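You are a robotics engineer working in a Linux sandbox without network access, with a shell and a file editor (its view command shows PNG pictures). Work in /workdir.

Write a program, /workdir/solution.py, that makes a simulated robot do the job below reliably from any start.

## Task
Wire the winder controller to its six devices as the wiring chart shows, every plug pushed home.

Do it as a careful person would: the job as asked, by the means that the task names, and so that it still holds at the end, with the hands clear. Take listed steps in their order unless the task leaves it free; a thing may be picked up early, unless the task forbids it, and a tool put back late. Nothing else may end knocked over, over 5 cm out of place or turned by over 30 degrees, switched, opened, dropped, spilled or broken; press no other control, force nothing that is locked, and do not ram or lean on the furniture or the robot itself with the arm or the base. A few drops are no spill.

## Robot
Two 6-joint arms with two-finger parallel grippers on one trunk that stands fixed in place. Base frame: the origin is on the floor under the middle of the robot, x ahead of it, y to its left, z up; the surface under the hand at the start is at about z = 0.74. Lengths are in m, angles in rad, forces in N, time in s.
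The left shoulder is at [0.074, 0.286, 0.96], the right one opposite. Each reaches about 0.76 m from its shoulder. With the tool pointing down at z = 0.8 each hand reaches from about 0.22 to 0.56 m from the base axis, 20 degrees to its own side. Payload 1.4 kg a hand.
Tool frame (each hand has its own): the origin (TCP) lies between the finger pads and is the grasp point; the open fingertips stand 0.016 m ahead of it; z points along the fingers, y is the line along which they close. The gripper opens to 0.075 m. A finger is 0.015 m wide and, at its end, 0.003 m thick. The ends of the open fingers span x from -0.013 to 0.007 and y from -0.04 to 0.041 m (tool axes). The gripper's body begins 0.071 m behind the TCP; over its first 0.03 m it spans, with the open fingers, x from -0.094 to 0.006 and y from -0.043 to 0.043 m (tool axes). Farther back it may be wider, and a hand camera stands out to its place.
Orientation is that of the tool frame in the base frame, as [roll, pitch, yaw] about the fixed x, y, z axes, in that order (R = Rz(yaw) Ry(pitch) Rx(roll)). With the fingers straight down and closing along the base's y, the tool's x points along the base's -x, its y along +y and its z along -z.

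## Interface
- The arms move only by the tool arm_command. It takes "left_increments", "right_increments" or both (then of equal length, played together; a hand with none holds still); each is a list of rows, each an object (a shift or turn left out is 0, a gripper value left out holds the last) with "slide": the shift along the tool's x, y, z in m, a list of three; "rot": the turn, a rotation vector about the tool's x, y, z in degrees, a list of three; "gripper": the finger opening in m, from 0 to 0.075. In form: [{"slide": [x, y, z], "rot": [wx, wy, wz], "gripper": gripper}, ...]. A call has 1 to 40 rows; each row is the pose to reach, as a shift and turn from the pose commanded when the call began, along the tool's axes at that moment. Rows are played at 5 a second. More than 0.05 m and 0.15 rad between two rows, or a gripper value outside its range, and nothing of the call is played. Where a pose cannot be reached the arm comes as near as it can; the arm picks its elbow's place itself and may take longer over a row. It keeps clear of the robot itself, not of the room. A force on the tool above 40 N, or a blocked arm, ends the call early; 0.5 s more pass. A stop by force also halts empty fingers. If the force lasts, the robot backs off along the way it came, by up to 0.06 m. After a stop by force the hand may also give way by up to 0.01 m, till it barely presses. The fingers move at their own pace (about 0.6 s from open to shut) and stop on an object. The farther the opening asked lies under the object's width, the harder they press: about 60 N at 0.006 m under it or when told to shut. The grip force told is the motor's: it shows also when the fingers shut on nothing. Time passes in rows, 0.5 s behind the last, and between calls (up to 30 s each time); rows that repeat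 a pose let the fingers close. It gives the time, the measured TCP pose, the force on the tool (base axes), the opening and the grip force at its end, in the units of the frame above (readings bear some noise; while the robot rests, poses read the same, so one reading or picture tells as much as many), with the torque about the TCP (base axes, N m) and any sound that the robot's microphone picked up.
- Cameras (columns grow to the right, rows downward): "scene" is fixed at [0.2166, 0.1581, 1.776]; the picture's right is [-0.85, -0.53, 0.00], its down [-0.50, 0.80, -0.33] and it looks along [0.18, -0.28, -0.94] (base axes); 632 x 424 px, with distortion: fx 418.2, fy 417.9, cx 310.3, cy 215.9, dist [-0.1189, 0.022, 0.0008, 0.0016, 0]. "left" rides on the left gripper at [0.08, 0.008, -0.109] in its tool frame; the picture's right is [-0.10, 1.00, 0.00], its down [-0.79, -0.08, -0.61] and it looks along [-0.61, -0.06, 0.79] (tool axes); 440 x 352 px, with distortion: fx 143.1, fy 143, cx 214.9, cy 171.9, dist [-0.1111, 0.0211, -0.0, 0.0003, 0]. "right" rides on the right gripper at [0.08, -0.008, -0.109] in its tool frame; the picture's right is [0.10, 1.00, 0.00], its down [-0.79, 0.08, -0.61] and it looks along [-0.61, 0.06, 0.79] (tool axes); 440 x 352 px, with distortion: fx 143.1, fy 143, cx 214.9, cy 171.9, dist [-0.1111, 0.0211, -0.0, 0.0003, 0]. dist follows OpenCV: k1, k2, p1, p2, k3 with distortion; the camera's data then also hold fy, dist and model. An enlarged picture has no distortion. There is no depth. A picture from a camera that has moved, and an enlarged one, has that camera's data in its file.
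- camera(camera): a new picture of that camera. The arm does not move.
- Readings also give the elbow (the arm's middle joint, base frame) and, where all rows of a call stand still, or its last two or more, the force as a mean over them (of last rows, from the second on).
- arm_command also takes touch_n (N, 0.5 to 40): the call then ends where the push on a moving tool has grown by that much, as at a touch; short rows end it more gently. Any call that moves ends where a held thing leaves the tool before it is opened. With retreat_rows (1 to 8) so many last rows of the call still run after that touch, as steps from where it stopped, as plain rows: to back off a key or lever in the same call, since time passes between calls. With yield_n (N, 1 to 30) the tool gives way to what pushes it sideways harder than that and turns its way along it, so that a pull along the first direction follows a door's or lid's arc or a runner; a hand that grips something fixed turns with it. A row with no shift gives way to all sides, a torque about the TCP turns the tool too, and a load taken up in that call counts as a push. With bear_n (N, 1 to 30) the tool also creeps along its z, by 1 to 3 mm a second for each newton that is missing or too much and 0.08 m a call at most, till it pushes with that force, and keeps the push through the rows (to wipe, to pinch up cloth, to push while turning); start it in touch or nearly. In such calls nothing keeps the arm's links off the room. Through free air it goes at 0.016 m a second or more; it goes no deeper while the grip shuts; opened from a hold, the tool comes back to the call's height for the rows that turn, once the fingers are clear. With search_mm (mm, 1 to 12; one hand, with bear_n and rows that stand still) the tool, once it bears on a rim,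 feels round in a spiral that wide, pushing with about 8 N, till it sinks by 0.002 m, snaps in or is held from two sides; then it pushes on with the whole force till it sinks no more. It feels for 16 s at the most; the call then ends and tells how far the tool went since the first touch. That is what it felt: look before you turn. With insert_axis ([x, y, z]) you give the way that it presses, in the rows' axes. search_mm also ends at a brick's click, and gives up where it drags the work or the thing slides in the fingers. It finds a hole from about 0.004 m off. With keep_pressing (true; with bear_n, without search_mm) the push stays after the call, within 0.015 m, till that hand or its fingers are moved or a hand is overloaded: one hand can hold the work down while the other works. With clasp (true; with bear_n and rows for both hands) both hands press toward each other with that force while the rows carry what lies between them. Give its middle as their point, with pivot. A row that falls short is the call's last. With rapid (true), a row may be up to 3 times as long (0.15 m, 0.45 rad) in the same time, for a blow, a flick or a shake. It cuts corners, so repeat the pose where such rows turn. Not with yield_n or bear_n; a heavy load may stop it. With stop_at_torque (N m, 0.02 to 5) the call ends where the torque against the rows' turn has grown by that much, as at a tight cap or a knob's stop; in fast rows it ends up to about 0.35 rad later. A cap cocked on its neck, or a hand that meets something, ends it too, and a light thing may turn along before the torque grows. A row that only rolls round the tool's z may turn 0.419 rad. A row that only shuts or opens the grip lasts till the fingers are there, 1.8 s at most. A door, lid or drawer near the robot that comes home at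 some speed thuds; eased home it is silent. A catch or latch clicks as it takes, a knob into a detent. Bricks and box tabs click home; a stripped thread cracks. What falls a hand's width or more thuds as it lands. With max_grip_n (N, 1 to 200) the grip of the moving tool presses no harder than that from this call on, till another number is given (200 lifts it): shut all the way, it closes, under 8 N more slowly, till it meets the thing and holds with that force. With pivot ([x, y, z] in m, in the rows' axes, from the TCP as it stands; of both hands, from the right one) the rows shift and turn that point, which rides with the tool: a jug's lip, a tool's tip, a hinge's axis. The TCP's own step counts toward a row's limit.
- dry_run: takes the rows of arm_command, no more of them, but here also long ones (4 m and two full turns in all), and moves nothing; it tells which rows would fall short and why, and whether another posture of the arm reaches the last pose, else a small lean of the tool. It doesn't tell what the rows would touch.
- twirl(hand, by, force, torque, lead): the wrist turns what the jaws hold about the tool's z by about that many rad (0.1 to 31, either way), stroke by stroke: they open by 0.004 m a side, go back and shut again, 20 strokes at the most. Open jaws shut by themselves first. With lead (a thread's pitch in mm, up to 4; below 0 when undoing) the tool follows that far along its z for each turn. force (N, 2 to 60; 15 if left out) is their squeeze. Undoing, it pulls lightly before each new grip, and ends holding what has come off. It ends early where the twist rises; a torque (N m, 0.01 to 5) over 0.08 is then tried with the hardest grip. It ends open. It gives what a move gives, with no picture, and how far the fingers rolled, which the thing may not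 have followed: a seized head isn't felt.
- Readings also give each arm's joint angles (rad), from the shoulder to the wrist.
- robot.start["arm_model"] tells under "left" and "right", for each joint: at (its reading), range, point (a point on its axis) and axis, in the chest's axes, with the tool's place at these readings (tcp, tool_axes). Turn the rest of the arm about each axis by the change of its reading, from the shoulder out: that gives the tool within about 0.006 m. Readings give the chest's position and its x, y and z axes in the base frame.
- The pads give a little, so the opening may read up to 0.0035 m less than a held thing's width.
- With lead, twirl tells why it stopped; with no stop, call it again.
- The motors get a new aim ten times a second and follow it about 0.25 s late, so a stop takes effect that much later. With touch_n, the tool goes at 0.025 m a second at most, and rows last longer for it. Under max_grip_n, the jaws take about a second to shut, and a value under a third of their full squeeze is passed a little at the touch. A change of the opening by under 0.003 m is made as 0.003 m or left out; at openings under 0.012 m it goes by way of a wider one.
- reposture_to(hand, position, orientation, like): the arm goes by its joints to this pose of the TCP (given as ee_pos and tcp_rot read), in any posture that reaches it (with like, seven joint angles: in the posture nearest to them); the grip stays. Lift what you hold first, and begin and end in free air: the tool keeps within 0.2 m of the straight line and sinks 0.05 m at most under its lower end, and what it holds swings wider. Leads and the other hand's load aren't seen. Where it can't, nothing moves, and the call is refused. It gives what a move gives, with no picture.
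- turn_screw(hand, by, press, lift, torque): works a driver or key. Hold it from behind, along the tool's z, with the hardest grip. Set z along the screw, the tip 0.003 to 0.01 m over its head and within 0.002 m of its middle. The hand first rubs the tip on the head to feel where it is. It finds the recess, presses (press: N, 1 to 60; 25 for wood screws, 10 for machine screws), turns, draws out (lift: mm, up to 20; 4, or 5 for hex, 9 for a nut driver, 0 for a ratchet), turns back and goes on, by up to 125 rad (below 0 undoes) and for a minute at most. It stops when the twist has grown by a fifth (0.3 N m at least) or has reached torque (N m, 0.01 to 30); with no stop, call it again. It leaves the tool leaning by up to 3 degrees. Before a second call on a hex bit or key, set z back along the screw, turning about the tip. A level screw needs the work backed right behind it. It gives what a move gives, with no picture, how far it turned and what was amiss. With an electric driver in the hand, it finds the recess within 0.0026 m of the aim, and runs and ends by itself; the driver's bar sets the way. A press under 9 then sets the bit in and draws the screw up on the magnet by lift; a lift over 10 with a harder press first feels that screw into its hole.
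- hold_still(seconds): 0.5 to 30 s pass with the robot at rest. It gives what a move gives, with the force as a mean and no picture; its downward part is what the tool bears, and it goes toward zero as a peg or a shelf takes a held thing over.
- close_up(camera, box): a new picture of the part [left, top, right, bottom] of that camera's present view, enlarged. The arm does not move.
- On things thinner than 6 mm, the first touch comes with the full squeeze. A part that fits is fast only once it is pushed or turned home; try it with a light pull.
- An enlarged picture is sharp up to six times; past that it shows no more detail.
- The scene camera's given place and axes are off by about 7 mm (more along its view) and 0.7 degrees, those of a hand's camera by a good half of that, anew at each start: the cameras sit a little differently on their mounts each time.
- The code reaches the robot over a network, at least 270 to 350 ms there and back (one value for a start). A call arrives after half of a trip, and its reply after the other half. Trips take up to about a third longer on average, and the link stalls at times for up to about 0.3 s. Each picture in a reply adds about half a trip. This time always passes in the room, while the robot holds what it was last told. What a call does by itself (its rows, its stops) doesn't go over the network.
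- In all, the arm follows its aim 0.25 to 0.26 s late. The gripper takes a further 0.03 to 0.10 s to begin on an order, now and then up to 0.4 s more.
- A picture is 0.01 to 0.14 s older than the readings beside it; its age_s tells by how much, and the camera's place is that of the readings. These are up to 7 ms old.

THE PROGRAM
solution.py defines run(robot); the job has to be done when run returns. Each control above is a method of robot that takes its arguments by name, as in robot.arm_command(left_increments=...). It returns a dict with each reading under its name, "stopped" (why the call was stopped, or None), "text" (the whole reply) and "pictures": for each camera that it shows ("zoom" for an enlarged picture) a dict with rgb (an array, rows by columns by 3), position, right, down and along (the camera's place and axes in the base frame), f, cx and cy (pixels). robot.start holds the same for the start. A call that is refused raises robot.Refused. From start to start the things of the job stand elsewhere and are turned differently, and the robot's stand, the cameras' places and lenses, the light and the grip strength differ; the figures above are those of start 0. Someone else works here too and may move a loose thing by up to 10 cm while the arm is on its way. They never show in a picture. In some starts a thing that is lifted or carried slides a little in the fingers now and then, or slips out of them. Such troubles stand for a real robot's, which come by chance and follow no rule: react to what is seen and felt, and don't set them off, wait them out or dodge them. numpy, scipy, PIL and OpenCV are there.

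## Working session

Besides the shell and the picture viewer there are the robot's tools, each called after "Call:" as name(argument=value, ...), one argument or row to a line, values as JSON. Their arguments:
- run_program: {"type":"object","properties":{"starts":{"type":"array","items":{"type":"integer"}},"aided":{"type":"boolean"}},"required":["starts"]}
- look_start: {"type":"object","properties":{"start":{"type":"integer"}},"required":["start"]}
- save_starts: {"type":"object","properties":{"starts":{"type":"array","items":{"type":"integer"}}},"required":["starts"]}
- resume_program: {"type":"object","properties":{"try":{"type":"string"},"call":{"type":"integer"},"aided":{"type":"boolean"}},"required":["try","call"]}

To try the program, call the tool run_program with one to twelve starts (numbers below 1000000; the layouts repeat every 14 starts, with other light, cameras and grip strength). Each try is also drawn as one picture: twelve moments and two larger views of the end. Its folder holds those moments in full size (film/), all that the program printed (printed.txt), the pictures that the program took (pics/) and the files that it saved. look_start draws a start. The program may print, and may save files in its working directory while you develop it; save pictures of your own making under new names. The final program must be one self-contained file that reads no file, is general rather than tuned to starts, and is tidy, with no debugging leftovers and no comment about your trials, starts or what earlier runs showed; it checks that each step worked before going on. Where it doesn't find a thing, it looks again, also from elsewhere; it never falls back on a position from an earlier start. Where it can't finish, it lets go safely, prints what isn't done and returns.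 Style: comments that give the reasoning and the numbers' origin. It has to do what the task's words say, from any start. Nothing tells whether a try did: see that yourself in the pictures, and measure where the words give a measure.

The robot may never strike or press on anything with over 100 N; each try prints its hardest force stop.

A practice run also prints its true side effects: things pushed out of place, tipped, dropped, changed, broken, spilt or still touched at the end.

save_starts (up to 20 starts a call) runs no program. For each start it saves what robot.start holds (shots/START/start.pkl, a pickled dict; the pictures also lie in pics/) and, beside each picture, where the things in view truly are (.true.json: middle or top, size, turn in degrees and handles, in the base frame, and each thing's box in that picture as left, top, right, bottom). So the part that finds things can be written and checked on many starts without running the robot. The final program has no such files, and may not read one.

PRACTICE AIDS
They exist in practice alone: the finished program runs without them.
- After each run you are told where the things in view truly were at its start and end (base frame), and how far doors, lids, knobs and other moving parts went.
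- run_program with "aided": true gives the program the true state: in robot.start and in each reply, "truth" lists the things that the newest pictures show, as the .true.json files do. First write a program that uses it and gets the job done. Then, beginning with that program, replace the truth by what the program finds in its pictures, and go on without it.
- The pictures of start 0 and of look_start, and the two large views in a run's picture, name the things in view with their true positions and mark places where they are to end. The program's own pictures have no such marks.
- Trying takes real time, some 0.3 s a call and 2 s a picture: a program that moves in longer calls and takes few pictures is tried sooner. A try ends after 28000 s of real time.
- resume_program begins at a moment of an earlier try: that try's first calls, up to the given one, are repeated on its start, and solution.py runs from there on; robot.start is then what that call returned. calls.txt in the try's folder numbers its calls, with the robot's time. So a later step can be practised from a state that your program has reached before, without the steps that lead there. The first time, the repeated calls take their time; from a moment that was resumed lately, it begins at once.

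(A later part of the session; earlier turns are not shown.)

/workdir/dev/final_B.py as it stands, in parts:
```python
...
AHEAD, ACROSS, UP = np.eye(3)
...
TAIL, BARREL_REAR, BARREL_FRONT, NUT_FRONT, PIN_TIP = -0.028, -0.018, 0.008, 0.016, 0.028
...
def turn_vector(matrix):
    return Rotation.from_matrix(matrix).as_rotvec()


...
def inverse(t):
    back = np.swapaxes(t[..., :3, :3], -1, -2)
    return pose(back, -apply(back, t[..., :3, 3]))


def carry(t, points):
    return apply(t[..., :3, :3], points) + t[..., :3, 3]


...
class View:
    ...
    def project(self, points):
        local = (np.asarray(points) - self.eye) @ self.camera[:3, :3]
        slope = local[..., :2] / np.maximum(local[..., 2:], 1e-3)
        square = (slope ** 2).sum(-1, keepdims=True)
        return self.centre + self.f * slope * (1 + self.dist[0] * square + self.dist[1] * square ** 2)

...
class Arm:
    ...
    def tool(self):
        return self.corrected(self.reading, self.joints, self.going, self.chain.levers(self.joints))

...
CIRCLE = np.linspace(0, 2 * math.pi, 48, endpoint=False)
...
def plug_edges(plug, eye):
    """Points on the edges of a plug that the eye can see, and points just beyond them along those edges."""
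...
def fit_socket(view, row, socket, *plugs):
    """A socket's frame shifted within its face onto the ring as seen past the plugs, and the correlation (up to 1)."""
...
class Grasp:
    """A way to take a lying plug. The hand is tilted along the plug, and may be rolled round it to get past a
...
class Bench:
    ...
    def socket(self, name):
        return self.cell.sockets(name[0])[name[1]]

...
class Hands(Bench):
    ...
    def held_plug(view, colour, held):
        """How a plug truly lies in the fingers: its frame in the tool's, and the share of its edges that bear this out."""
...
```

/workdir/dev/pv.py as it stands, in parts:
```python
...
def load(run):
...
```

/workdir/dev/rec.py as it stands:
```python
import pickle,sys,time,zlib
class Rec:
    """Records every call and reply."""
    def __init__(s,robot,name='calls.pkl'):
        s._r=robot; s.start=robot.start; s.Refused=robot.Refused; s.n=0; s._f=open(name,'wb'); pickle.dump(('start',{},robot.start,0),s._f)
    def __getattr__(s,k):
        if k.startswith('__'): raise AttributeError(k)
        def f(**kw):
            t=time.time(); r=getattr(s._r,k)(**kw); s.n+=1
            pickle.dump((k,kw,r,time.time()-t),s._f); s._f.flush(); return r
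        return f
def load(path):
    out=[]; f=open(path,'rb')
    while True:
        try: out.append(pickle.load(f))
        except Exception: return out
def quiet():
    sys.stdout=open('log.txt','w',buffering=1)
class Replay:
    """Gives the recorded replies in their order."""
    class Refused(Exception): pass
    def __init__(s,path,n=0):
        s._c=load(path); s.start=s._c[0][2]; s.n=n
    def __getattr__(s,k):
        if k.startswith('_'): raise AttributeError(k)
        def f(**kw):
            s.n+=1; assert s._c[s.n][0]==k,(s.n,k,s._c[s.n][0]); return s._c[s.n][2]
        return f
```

View /workdir/runs/042_start122/film.png

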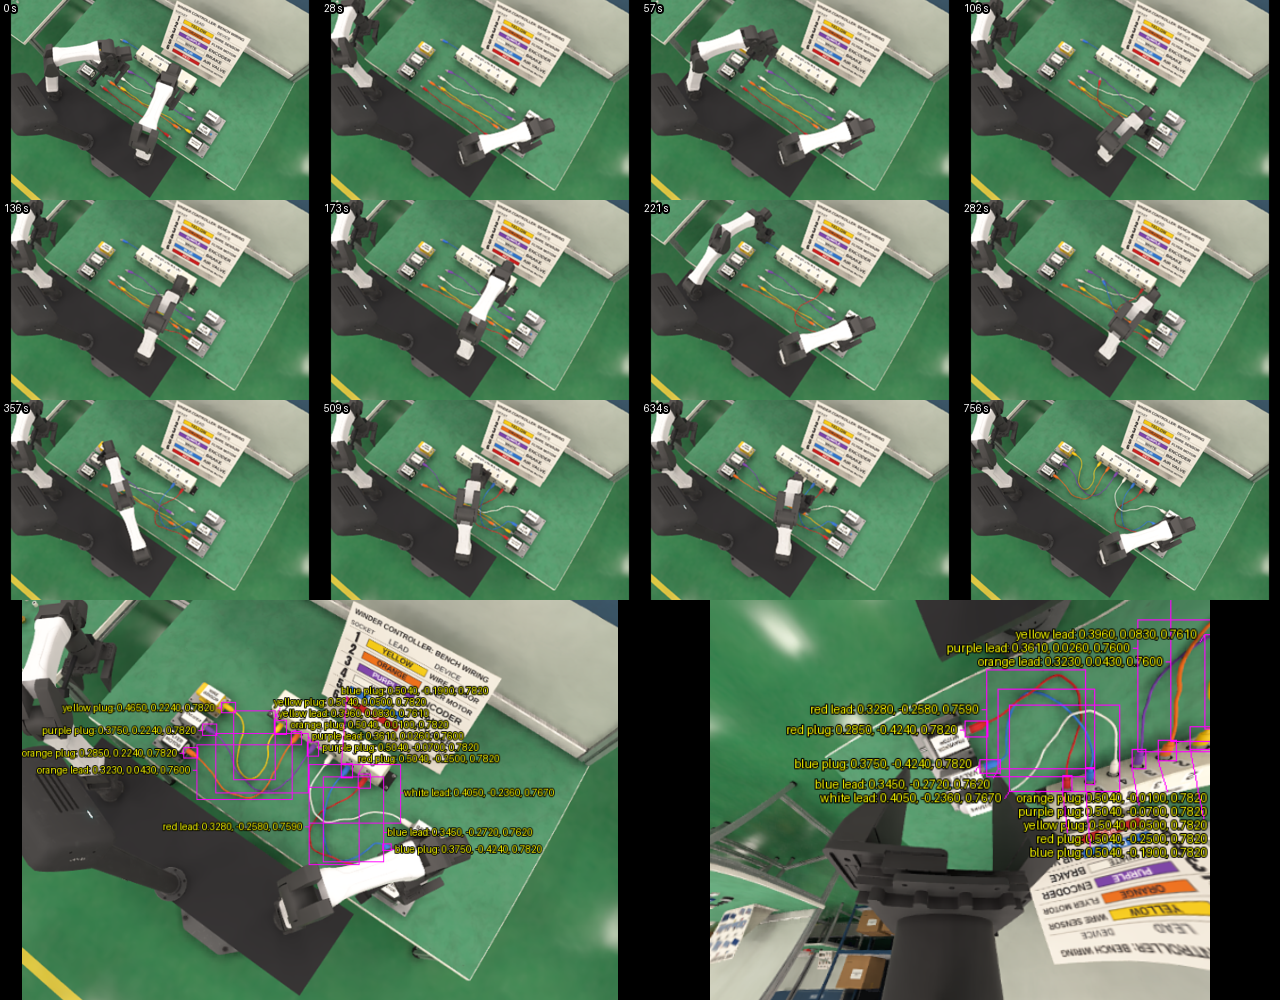

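```bash
cd /workdir; cat dev/mont.py; for r in 116 135 122 139; do echo $r; grep -c close_up runs/042_start$r/calls.txt; tail -n 16 runs/042_start$r/calls.txt | cut -c1-150; done
```

```text
import sys,cv2,numpy as np,glob,json
run,cols=sys.argv[1],int(sys.argv[2])
calls=[l.split() for l in open(f'/workdir/runs/{run}/calls.txt') if l.split()[0].isdigit() and 'close_up' in l]
have=sorted(glob.glob(f'/workdir/runs/{run}/pics/*_zoom.png'))
assert len(calls)==len(have),(len(calls),len(have))
F={int(c[0]):(f,c[1]) for c,f in zip(calls,have)}
ids=[]
for part in sys.argv[3].split(','):
    if '-' in part:
        a,b=map(int,part.split('-')); ids+=[i for i in F if a<=i<=b]
    else: ids.append(int(part))
w=int(sys.argv[4]) if len(sys.argv)>4 else 440
ims=[]
for i in ids:
    im=cv2.imread(F[i][0])[::-1,::-1].copy()
    im=cv2.resize(im,(w,w*4//5),interpolation=cv2.INTER_AREA); cv2.putText(im,f'{i} {F[i][1]}',(5,20),0,0.6,(0,255,255),2); ims.append(im)
while len(ims)%cols: ims.append(0*ims[0])
cv2.imwrite('/workdir/v/m.png',np.vstack([np.hstack(ims[i:i+cols]) for i in range(0,len(ims),cols)]))
print(ids)
116
70
194 548.4 s arm_command
195 550.1 s arm_command
196 550.4 s close_up
197 552.0 s arm_command
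198 560.8 s arm_command
199 562.0 s arm_command
200 565.5 s arm_command
201 565.9 s close_up
202 568.9 s arm_command
203 573.4 s arm_command
204 573.8 s close_up
205 576.1 s arm_command
206 576.6 s close_up
207 580.4 s arm_command
208 580.7 s close_up
209 583.8 s arm_command
135
87
264 733.2 s arm_command
265 735.4 s arm_command
266 739.4 s arm_command
267 739.7 s close_up
268 741.1 s arm_command
269 748.0 s arm_command
270 751.5 s arm_command
271 751.8 s close_up
272 754.3 s arm_command
273 754.6 s close_up
274 758.5 s arm_command
275 758.8 s close_up
276 761.8 s arm_command
277 764.5 s arm_command
278 764.8 s close_up
279 768.0 s arm_command
122
93
267 714.7 s arm_command
268 720.6 s arm_command
269 720.9 s close_up
270 722.4 s arm_command
271 729.4 s arm_command
272 734.7 s arm_command
273 739.0 s arm_command
274 739.3 s close_up
275 741.5 s arm_command
276 741.8 s close_up
277 745.7 s arm_command
278 746.0 s close_up
279 749.4 s arm_command
280 752.2 s arm_command
281 752.5 s close_up
282 755.8 s arm_command
139
115
349 1004.2 s arm_command
350 1007.4 s arm_command
351 1007.7 s close_up
352 1009.2 s arm_command
353 1016.9 s arm_command
354 1023.4 s arm_command
355 1027.9 s arm_command
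356 1028.2 s close_up
357 1030.8 s arm_command
358 1031.1 s close_up
359 1035.0 s arm_command
360 1035.4 s close_up
361 1038.6 s arm_command
362 1041.4 s arm_command
363 1041.8 s close_up
364 1045.1 s arm_command
```

```bash
cd /workdir; python dev/mont.py 042_start116 4 201-208 400; cp v/m.png v/a.png; python dev/mont.py 042_start135 4 271-278 400; cp v/m.png v/b.png; python dev/mont.py 042_start122 4 274-281 400; cp v/m.png v/c.png; python dev/mont.py 042_start139 4 356-363 400; python -c "
import cv2,numpy as np
cv2.imwrite('v/m.png',np.vstack([cv2.imread(f'v/{n}.png') for n in 'abcm']))"
```

```text
[201, 204, 206, 208]
[271, 273, 275, 278]
[274, 276, 278, 281]
[356, 358, 360, 363]
```

View /workdir/v/m.png

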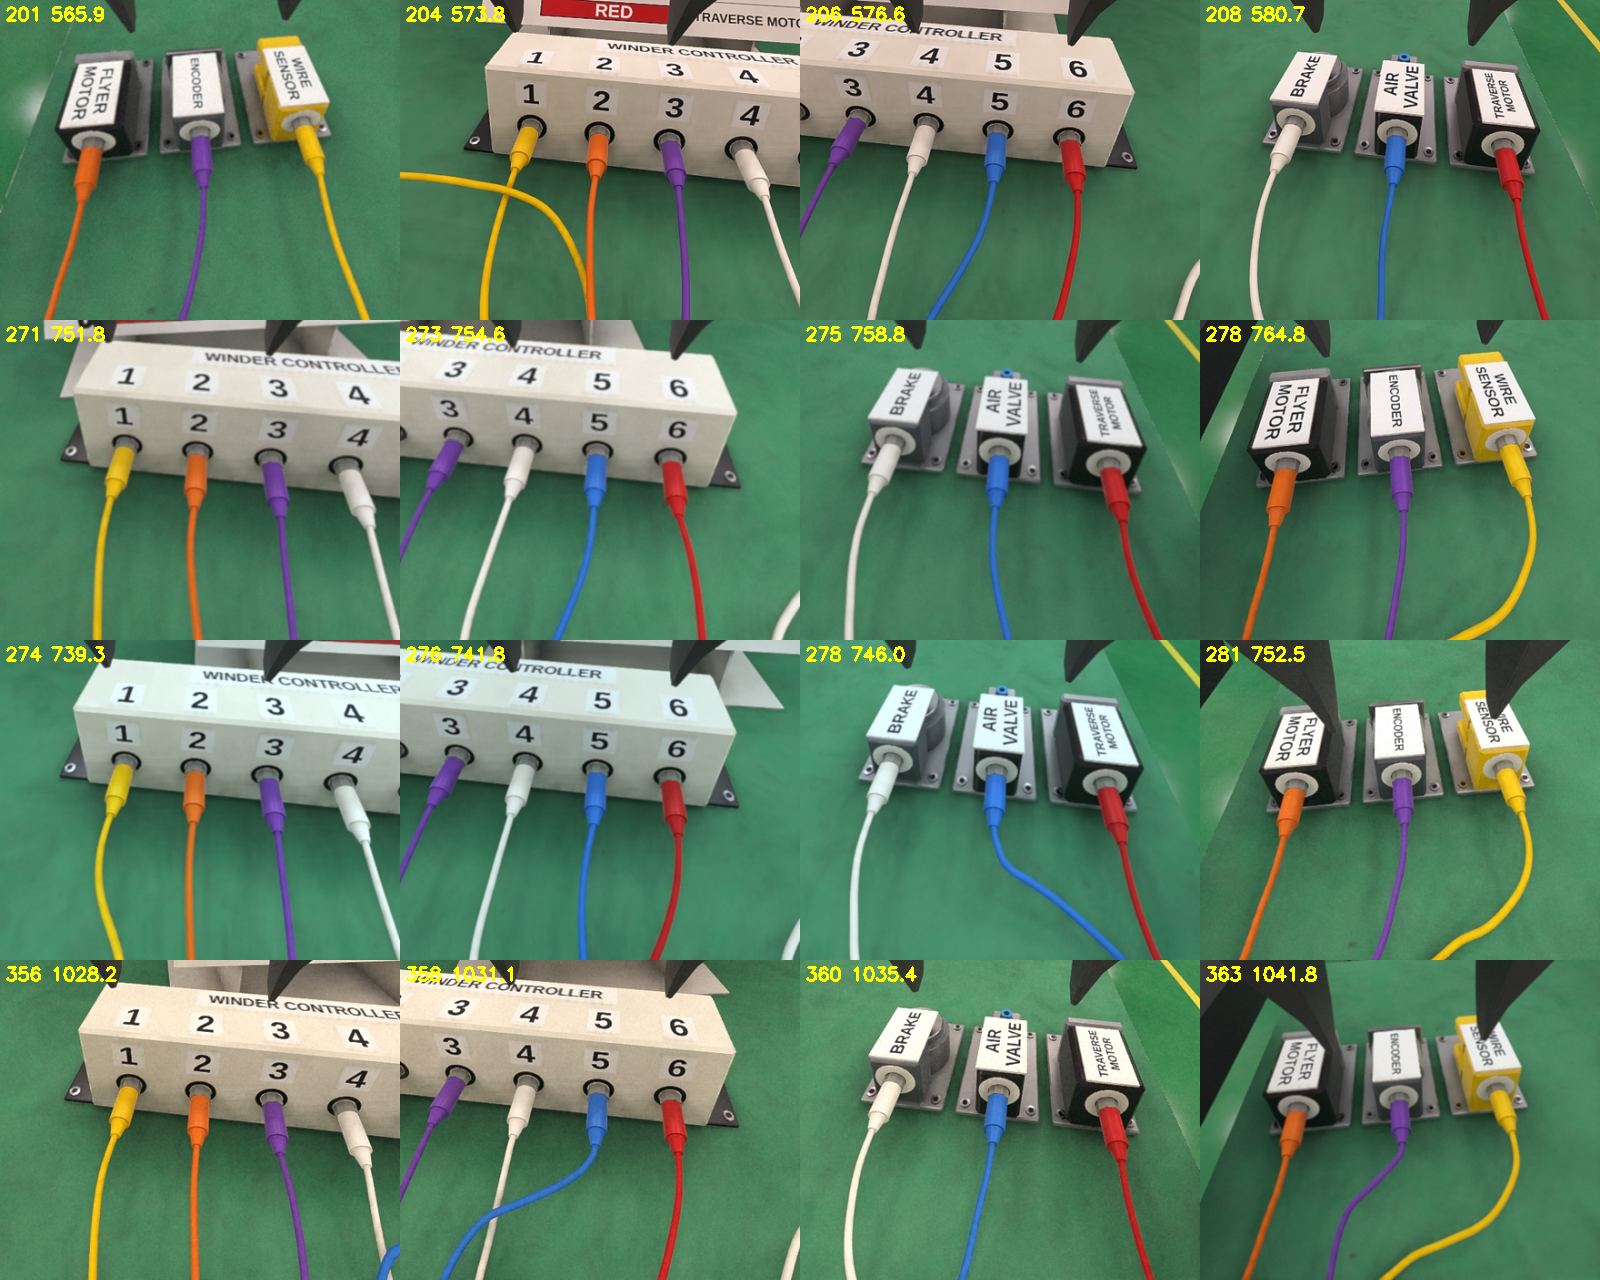

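```bash
cd /workdir; sed -n 255,352p runs/042_start139/calls.txt | awk '{printf "%s:%s:%s ", $1,$2,substr($4,1,1)} END{print ""}'; grep -v "arm_command$\|close_up$" runs/042_start139/calls.txt | cut -c1-200; python dev/mont.py 042_start139 6 255-335 330
```

```text
255:733.8:a 256:737.9:a 257:744.1:a 258:744.5:c 259:746.1:a 260:753.0:a 261:758.5:a 262:758.9:c 263:762.4:a 264:762.8:c 265:767.9:a 266:768.2:c 267:770.6:a 268:772.9:a 269:775.8:a 270:777.9:a 271:781.8:a 272:785.6:a 273:791.4:a 274:791.8:c 275:793.3:a 276:800.3:a 277:805.5:a 278:806.1:c 279:809.7:a 280:810.1:c 281:814.3:a 282:814.6:c 283:821.9:a 284:822.2:c 285:828.5:a 286:828.9:c 287:834.3:a 288:834.7:c 289:839.4:a 290:839.7:c 291:845.1:a 292:845.4:c 293:853.3:a 294:853.7:c 295:863.6:a 296:864.1:c 297:866.3:a 298:868.4:a 299:872.5:a 300:874.6:a 301:878.5:a 302:882.4:a 303:888.4:a 304:888.8:c 305:890.3:a 306:898.0:a 307:903.2:a 308:903.7:c 309:907.2:a 310:907.6:c 311:910.8:a 312:911.2:c 313:913.3:a 314:915.6:a 315:919.4:a 316:919.8:c 317:923.5:a 318:925.5:a 319:927.9:a 320:928.2:c 321:931.5:a 322:931.9:c 323:935.5:a 324:939.8:a 325:940.2:c 326:942.5:a 327:944.7:a 328:947.6:a 329:949.2:a 330:954.1:a 331:958.1:a 332:965.2:a 333:965.6:c 334:967.2:a 335:974.0:a 336:979.3:a 337:979.6:c 338:982.3:a 339:982.7:c 340:985.1:a 341:989.1:a 342:991.2:a 343:991.6:c 344:994.1:a 345:994.5:c 346:999.0:a 347:999.4:c 348:1001.5:a 349:1004.2:a 350:1007.4:a 351:1007.7:c 352:1009.2:a 
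[258, 262, 264, 266, 274, 278, 280, 282, 284, 286, 288, 290, 292, 294, 296, 304, 308, 310, 312, 316, 320, 322, 325, 333]
```

View /workdir/v/m.png

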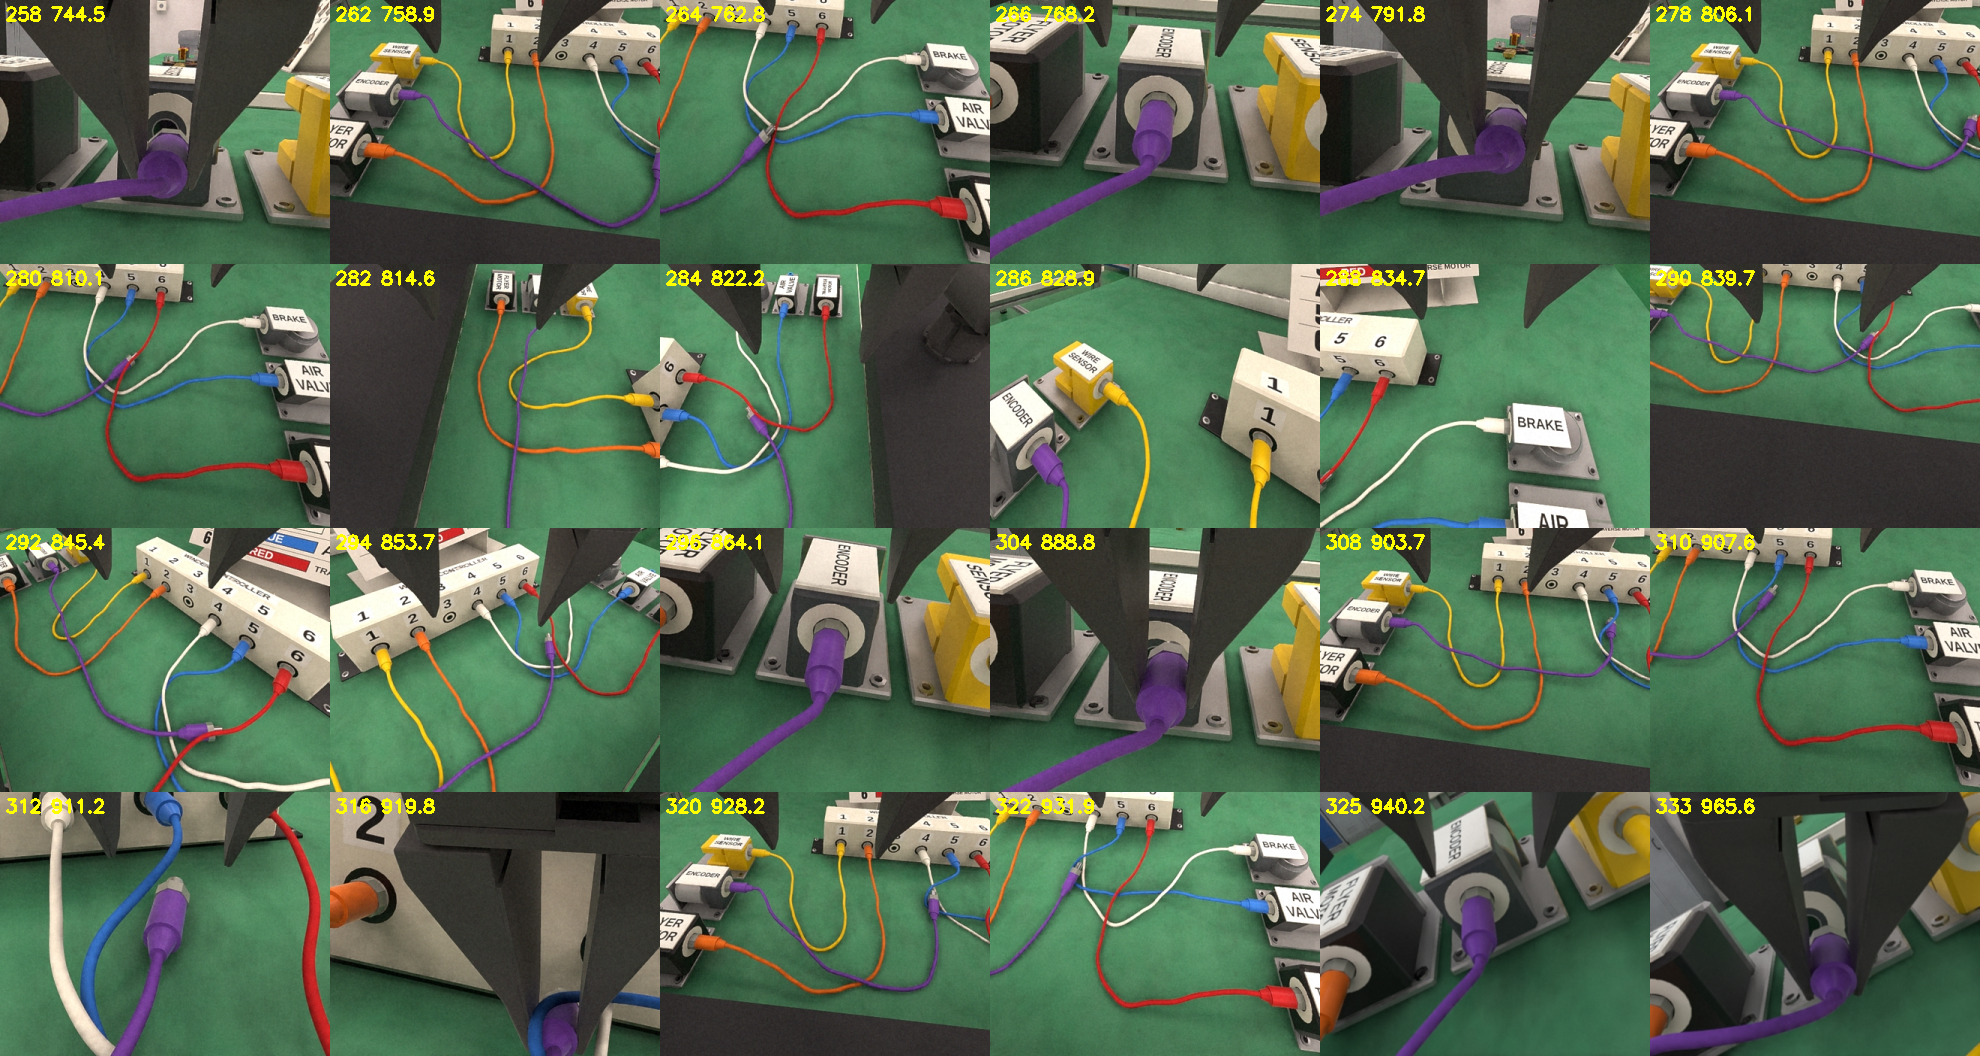

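```bash
cd /workdir; sed -n 50,250p runs/042_start122/calls.txt | awk '{printf "%s:%s:%s ", $1,$2,substr($4,1,1)} END{print ""}'; python dev/mont.py 042_start122 6 60-100 330; cp v/m.png v/a.png;  python dev/mont.py 042_start122 6 190-222 330; python -c "
import cv2,numpy as np
cv2.imwrite('v/m.png',np.vstack([cv2.imread(f'v/{n}.png') for n in 'am']))"
```

```text
50:118.0:a 51:118.3:c 52:121.4:a 53:121.7:c 54:126.9:a 55:127.2:c 56:129.3:a 57:131.3:a 58:135.8:a 59:136.1:c 60:137.6:a 61:144.4:a 62:148.7:a 63:149.0:c 64:151.9:a 65:152.2:c 66:157.7:a 67:157.9:c 68:160.0:a 69:162.2:a 70:164.4:a 71:166.6:a 72:170.1:a 73:170.3:c 74:173.4:a 75:173.7:c 76:179.4:a 77:179.7:c 78:186.4:a 79:186.7:c 80:192.0:a 81:192.2:c 82:197.3:a 83:197.6:c 84:201.1:a 85:201.4:c 86:204.2:a 87:204.5:c 88:208.6:a 89:208.9:c 90:214.0:a 91:218.3:a 92:218.6:c 93:220.6:a 94:222.8:a 95:231.7:a 96:236.3:a 97:245.6:a 98:245.9:c 99:248.5:a 100:248.8:c 101:257.6:a 102:262.1:a 103:262.4:c 104:264.7:a 105:267.2:a 106:272.9:a 107:275.2:a 108:281.6:a 109:281.9:c 110:283.5:a 111:290.0:a 112:295.2:a 113:295.5:c 114:298.6:a 115:298.9:c 116:304.3:a 117:304.6:c 118:306.8:a 119:309.1:a 120:313.9:a 121:314.2:c 122:316.0:a 123:322.9:a 124:327.2:a 125:327.5:c 126:330.7:a 127:331.1:c 128:337.7:a 129:338.0:c 130:340.3:a 131:342.6:a 132:347.2:a 133:351.0:a 134:357.4:a 135:357.7:c 136:359.3:a 137:367.9:a 138:373.1:a 139:373.4:c 140:376.4:a 141:376.7:c 142:382.3:a 143:382.6:c 144:384.7:a 145:387.0:a 146:391.9:a 147:392.2:c 148:393.7:a 149:400.7:a 150:404.7:a 151:405.0:c 152:408.0:a 153:408.2:c 154:413.3:a 155:413.6:c 156:415.7:a 157:418.1:a 158:422.8:a 159:427.4:a 160:433.6:a 161:433.9:c 162:435.4:a 163:436.6:a 164:444.7:a 165:450.0:a 166:450.3:c 167:453.2:a 168:453.5:c 169:458.6:a 170:458.9:c 171:460.9:a 172:463.1:a 173:468.6:a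 174:468.9:c 175:470.4:a 176:471.6:a 177:478.7:a 178:483.5:a 179:486.1:a 180:487.7:a 181:488.0:c 182:489.4:a 183:496.5:a 184:499.1:a 185:500.7:a 186:501.0:c 187:502.4:a 188:509.4:a 189:512.2:a 190:513.8:a 191:514.1:c 192:515.5:a 193:522.7:a 194:525.3:a 195:526.5:a 196:529.7:a 197:532.0:a 198:532.3:c 199:535.2:a 200:535.5:c 201:540.6:a 202:540.9:c 203:542.9:a 204:545.1:a 205:547.8:a 206:548.1:c 207:549.5:a 208:556.5:a 209:560.6:a 210:560.9:c 211:563.8:a 212:564.1:c 213:569.6:a 214:569.9:c 215:571.9:a 216:574.1:a 217:576.5:a 218:578.7:a 219:582.4:a 220:582.6:c 221:585.5:a 222:585.8:c 223:591.9:a 224:592.2:c 225:594.2:a 226:596.5:a 227:600.9:a 228:605.0:a 229:611.3:a 230:611.6:c 231:613.0:a 232:619.8:a 233:625.5:a 234:625.8:c 235:628.7:a 236:629.0:c 237:633.7:a 238:634.0:c 239:636.0:a 240:638.2:a 241:643.2:a 242:643.5:c 243:644.9:a 244:652.0:a 245:655.6:a 246:655.9:c 247:658.8:a 248:659.1:c 249:663.8:a 250:664.1:c 
[63, 65, 67, 73, 75, 77, 79, 81, 83, 85, 87, 89, 92, 98, 100]
[191, 198, 200, 202, 206, 210, 212, 214, 220, 222]
```

View /workdir/v/m.png

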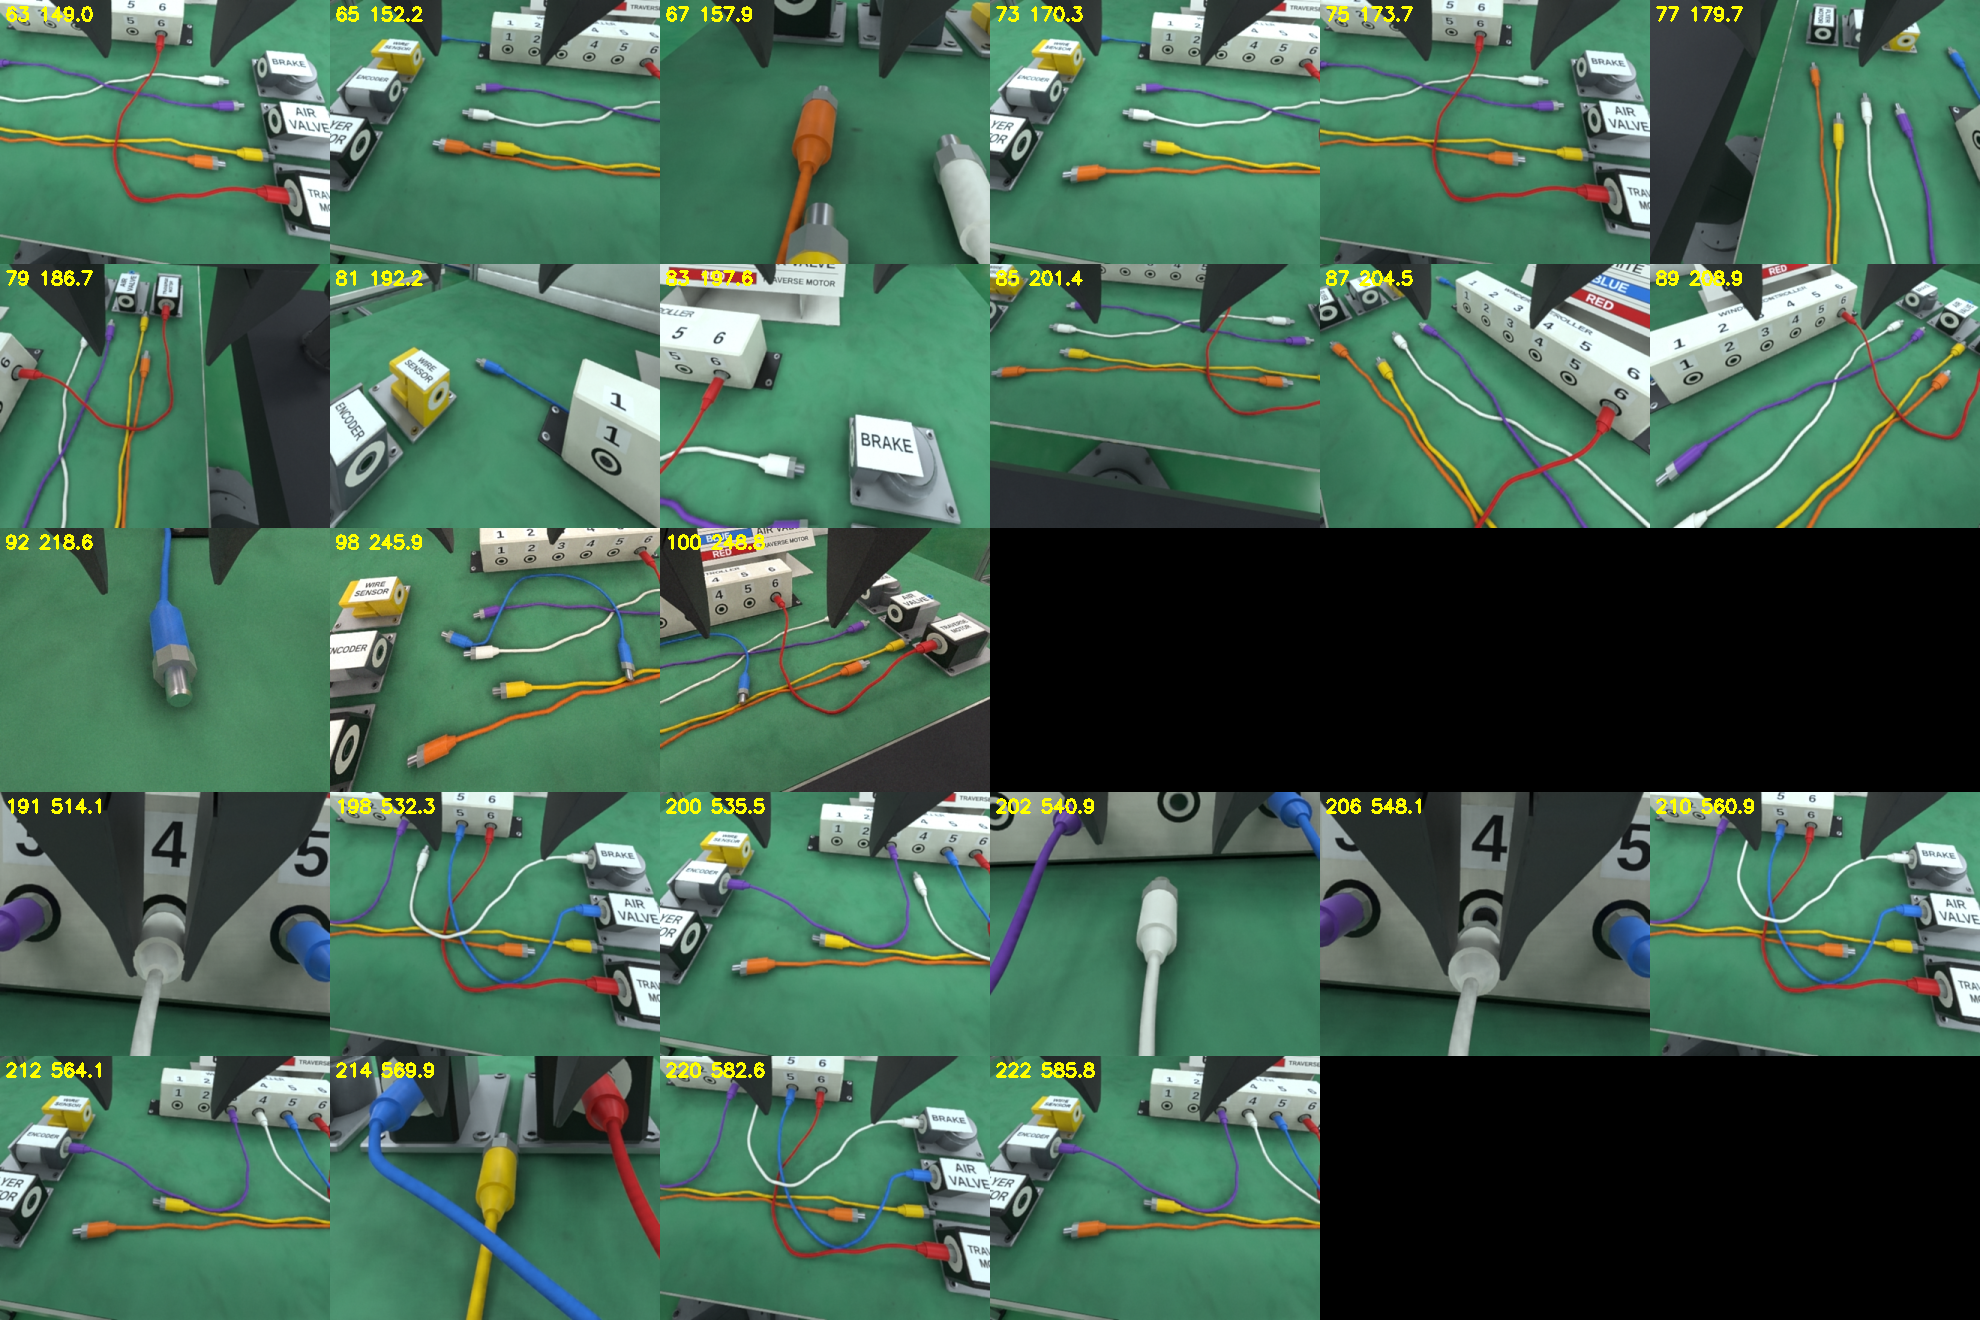

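Call:
save_starts(
  starts=[122,139,135,116],
)

```text
shots/122: start.pkl, pics/000_scene.true.json, pics/000_right.true.json, pics/000_left.true.json
shots/139: start.pkl, pics/000_scene.true.json, pics/000_right.true.json, pics/000_left.true.json
shots/135: start.pkl, pics/000_scene.true.json, pics/000_right.true.json, pics/000_left.true.json
shots/116: start.pkl, pics/000_scene.true.json, pics/000_right.true.json, pics/000_left.true.json
```

```bash
cd /workdir; python dev/mont.py 042_start122 3 170,174,181,186,191,206 640; sed -n 1,60p dev/devrun.py
```

```text
[170, 174, 181, 186, 191, 206]
import sys
sys.path.insert(0,'/workdir/dev')
import main
from main import *
import rec,pickle,ck
np.set_printoptions(precision=4,suppress=True,linewidth=250)
_f=[None]; _n=[0]; _last=[None]
def DEBUG(v,tag,**k):
    if _f[0] is None: _f[0]=open('views.pkl','wb')
    pickle.dump((tag,v.rgb.astype(np.uint8),v.camera,getattr(v,'tool',np.eye(4)),v.f,v.centre,getattr(v,'width',0),k),_f[0]); _f[0].flush()
    if tag in ('bad grip','top','chart','inspect'): print(f'    [view {_n[0]} {tag}]')
    _n[0]+=1
def STATE(p,tag):
    arm=p.arm; P=inverse(p.socket)@arm.tool@p.held@rolled(-p.roll)
    print(f"  {tag}: tip",np.round(carry(P,PIN_TIP*AHEAD)*1000,1),"rot",np.round(np.degrees(turn_vector(P[:3,:3])),1),"F",np.round(arm.force@p.socket[:3,:3],1),arm.heard,(arm.hitch or "")[:70])
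_k=[0]
def CHECKPOINT(J):
    if _last[0]==J.robot.n: return
    _last[0]=J.robot.n; ck.save(J,f's{_k[0]}'); _k[0]+=1
main.DEBUG=DEBUG; main.STATE=STATE; main.CHECKPOINT=CHECKPOINT
CH={'yellow':(0,'left',2),'orange':(1,'left',0),'purple':(2,'left',1),'white':(3,'right',0),'blue':(4,'right',1),'red':(5,'right',2)}
WIRING={c:(('controller',k),(row,j)) for c,(k,row,j) in CH.items()}
def fresh(J):
    from collections import Counter
    for k,v in dict(stalls=0,tried_ends=[],caught=set(),cords={},wiring=WIRING,pushes={},misses=[],setbacks=Counter(),unsure={},crossings=np.zeros((0,3)),top_views=[]).items():
        if not hasattr(J,k): setattr(J,k,v)
    if not hasattr(J.cell,'chart'): J.cell.chart=None
    return J
```

View /workdir/v/m.png

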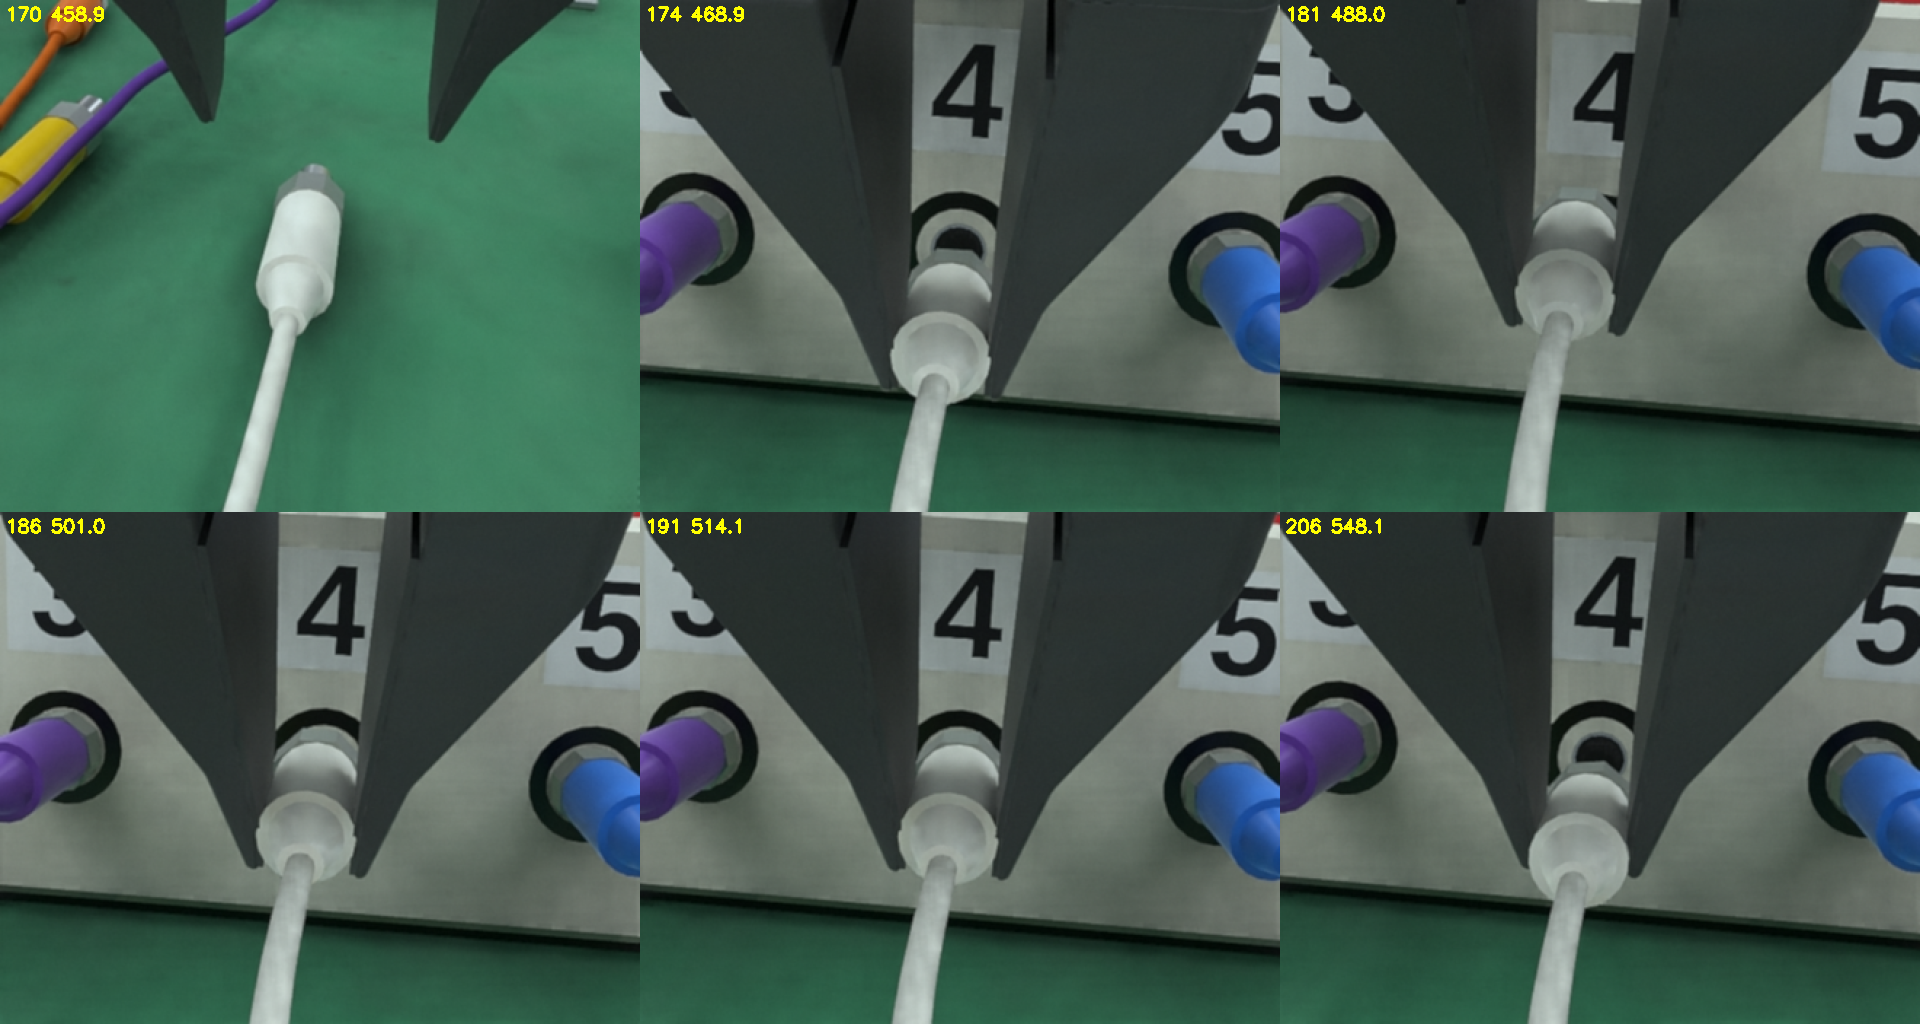

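```bash
cd /workdir/dev; cat > t92.py <<'EOF'
from pv import *
J,view=load('042_start122')
S0=J.socket(('controller',3)); ims=[]
def draw(v,plug,S):
    im=v.rgb[...,::-1].astype(np.uint8).copy(); k=2; im=cv2.resize(im,None,fx=k,fy=k)
    for p in v.project(carry(plug,plug_edges(plug,v.eye)[0])): cv2.circle(im,tuple(np.round((p+.5)*k).astype(int)),1,(0,0,255),-1)
    for r in (0.0132,0.0096,0.005):
        for p in v.project(carry(S,np.stack([0*CIRCLE,r*np.cos(CIRCLE),r*np.sin(CIRCLE)],-1))): cv2.circle(im,tuple(np.round((p+.5)*k).astype(int)),1,(0,255,0),-1)
    h,w=im.shape[:2]; return cv2.resize(im[::-1,::-1][h//5:,w//4:-w//4],(400,512))
for seq in ((174,181,186,191),(206,)):
    best=None
    v=view(seq[0],'right',0.015)
    for t in (22,29,35,40):
        held,share=J.held_plug(v,'white',inverse(Grasp(t,0,0,False).hold))
        if best is None or share>best[0]: best=share,t
    held=inverse(Grasp(best[1],0,0,False).hold); S=S0; print('tilt',best)
    for n in seq:
        v=view(n,'right',0.015)
        held,share=J.held_plug(v,'white',held); seen,score=fit_socket(v,'controller',S,v.tool@held)
        if score>0.7: S=seen
        P=inverse(S)@v.tool@held
        print(n,'score',round(score,2),'socket',np.round((inverse(S0)@seen)[:3,3]*1000,1),'tip',np.round(carry(P,PIN_TIP*AHEAD)*1000,1),'tool',np.round((inverse(S0)@v.tool)[:3,3]*1000,1),np.round(np.degrees(turn_vector(P[:3,:3])),1))
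        ims.append(draw(v,v.tool@held,seen))
cv2.imwrite('/workdir/v/m.png',np.hstack(ims))
EOF
python t92.py
```

```text
survey: misfit 0.26 {'controller': [0.516, -0.108, -0.016, -0.007], 'right': [0.367, -0.447, -1.592, -0.003], 'left': [0.375, 0.235, 1.564, -0.0]}
  other fit 0.43
  in hand [1.6 0.3 0.9] [ 0.   3.7 -0.9] 0.62 0.015
  in hand [0.5 0.1 1.4] [0.  6.  0.2] 0.88 0.015
  in hand [2.3 0.4 0.1] [0.  5.2 0.7] 0.87 0.015
  in hand [2.7 0.4 1. ] [0.  0.2 0.7] 0.85 0.015
tilt (0.875, 29)
  in hand [0.5 0.1 1.4] [0.  6.  0.2] 0.88 0.015
174 score 0.98 socket [ 0.  -0.8  1.8] tip [-8.  -0.  -2.4] tool [-52.   -1.1   5.4] [0.1 0.6 0.3]
  in hand [-0.1  0.1 -0. ] [ 0.   0.3 -0.4] 0.89 0.015
181 score 0.77 socket [ 0.  -6.2 -2.8] tip [-7.   9.1 15.9] tool [-51.2   3.   14.3] [ 0.4 -5.6 -0.5]
  in hand [ 0.2 -0.1  0.1] [-0.  -0.5 -0.2] 0.86 0.015
186 score 0.99 socket [ 0.  -1.2  2.4] tip [-9.7 -0.2  5.9] tool [-54.1  -1.    9.6] [ 0.4 -5.6 -0.9]
  in hand [-0.5  0.2  0.2] [ 0.  -0.1  0.7] 0.94 0.015
191 score 1.0 socket [ 0.  -1.4  2.4] tip [-10.8  -0.9   6.2] tool [-54.7  -2.3   9.6] [-0.2 -5.7 -0.4]
  other fit 0.48
  in hand [ 0.1 -0.5 -0.2] [-0.   3.6 -2.1] 0.60 0.015
  other fit 0.46
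  in hand [ 1.3 -0.5  0.8] [ 0.  -3.5 -2.1] 0.61 0.015
  in hand [-2.6 -0.  -0. ] [-0.   0.2 -0.4] 0.81 0.015
  in hand [-1.   0.2 -1.7] [-0.   0.7 -0.2] 0.91 0.015
tilt (0.9117647058823529, 40)
  in hand [-1.   0.2 -1.7] [-0.   0.7 -0.2] 0.91 0.015
206 score 0.98 socket [ 0.  -1.4  2.2] tip [-9.9  0.5 -4.1] tool [-52.7  -1.1   7.7] [0.2 0.7 0. ]
```

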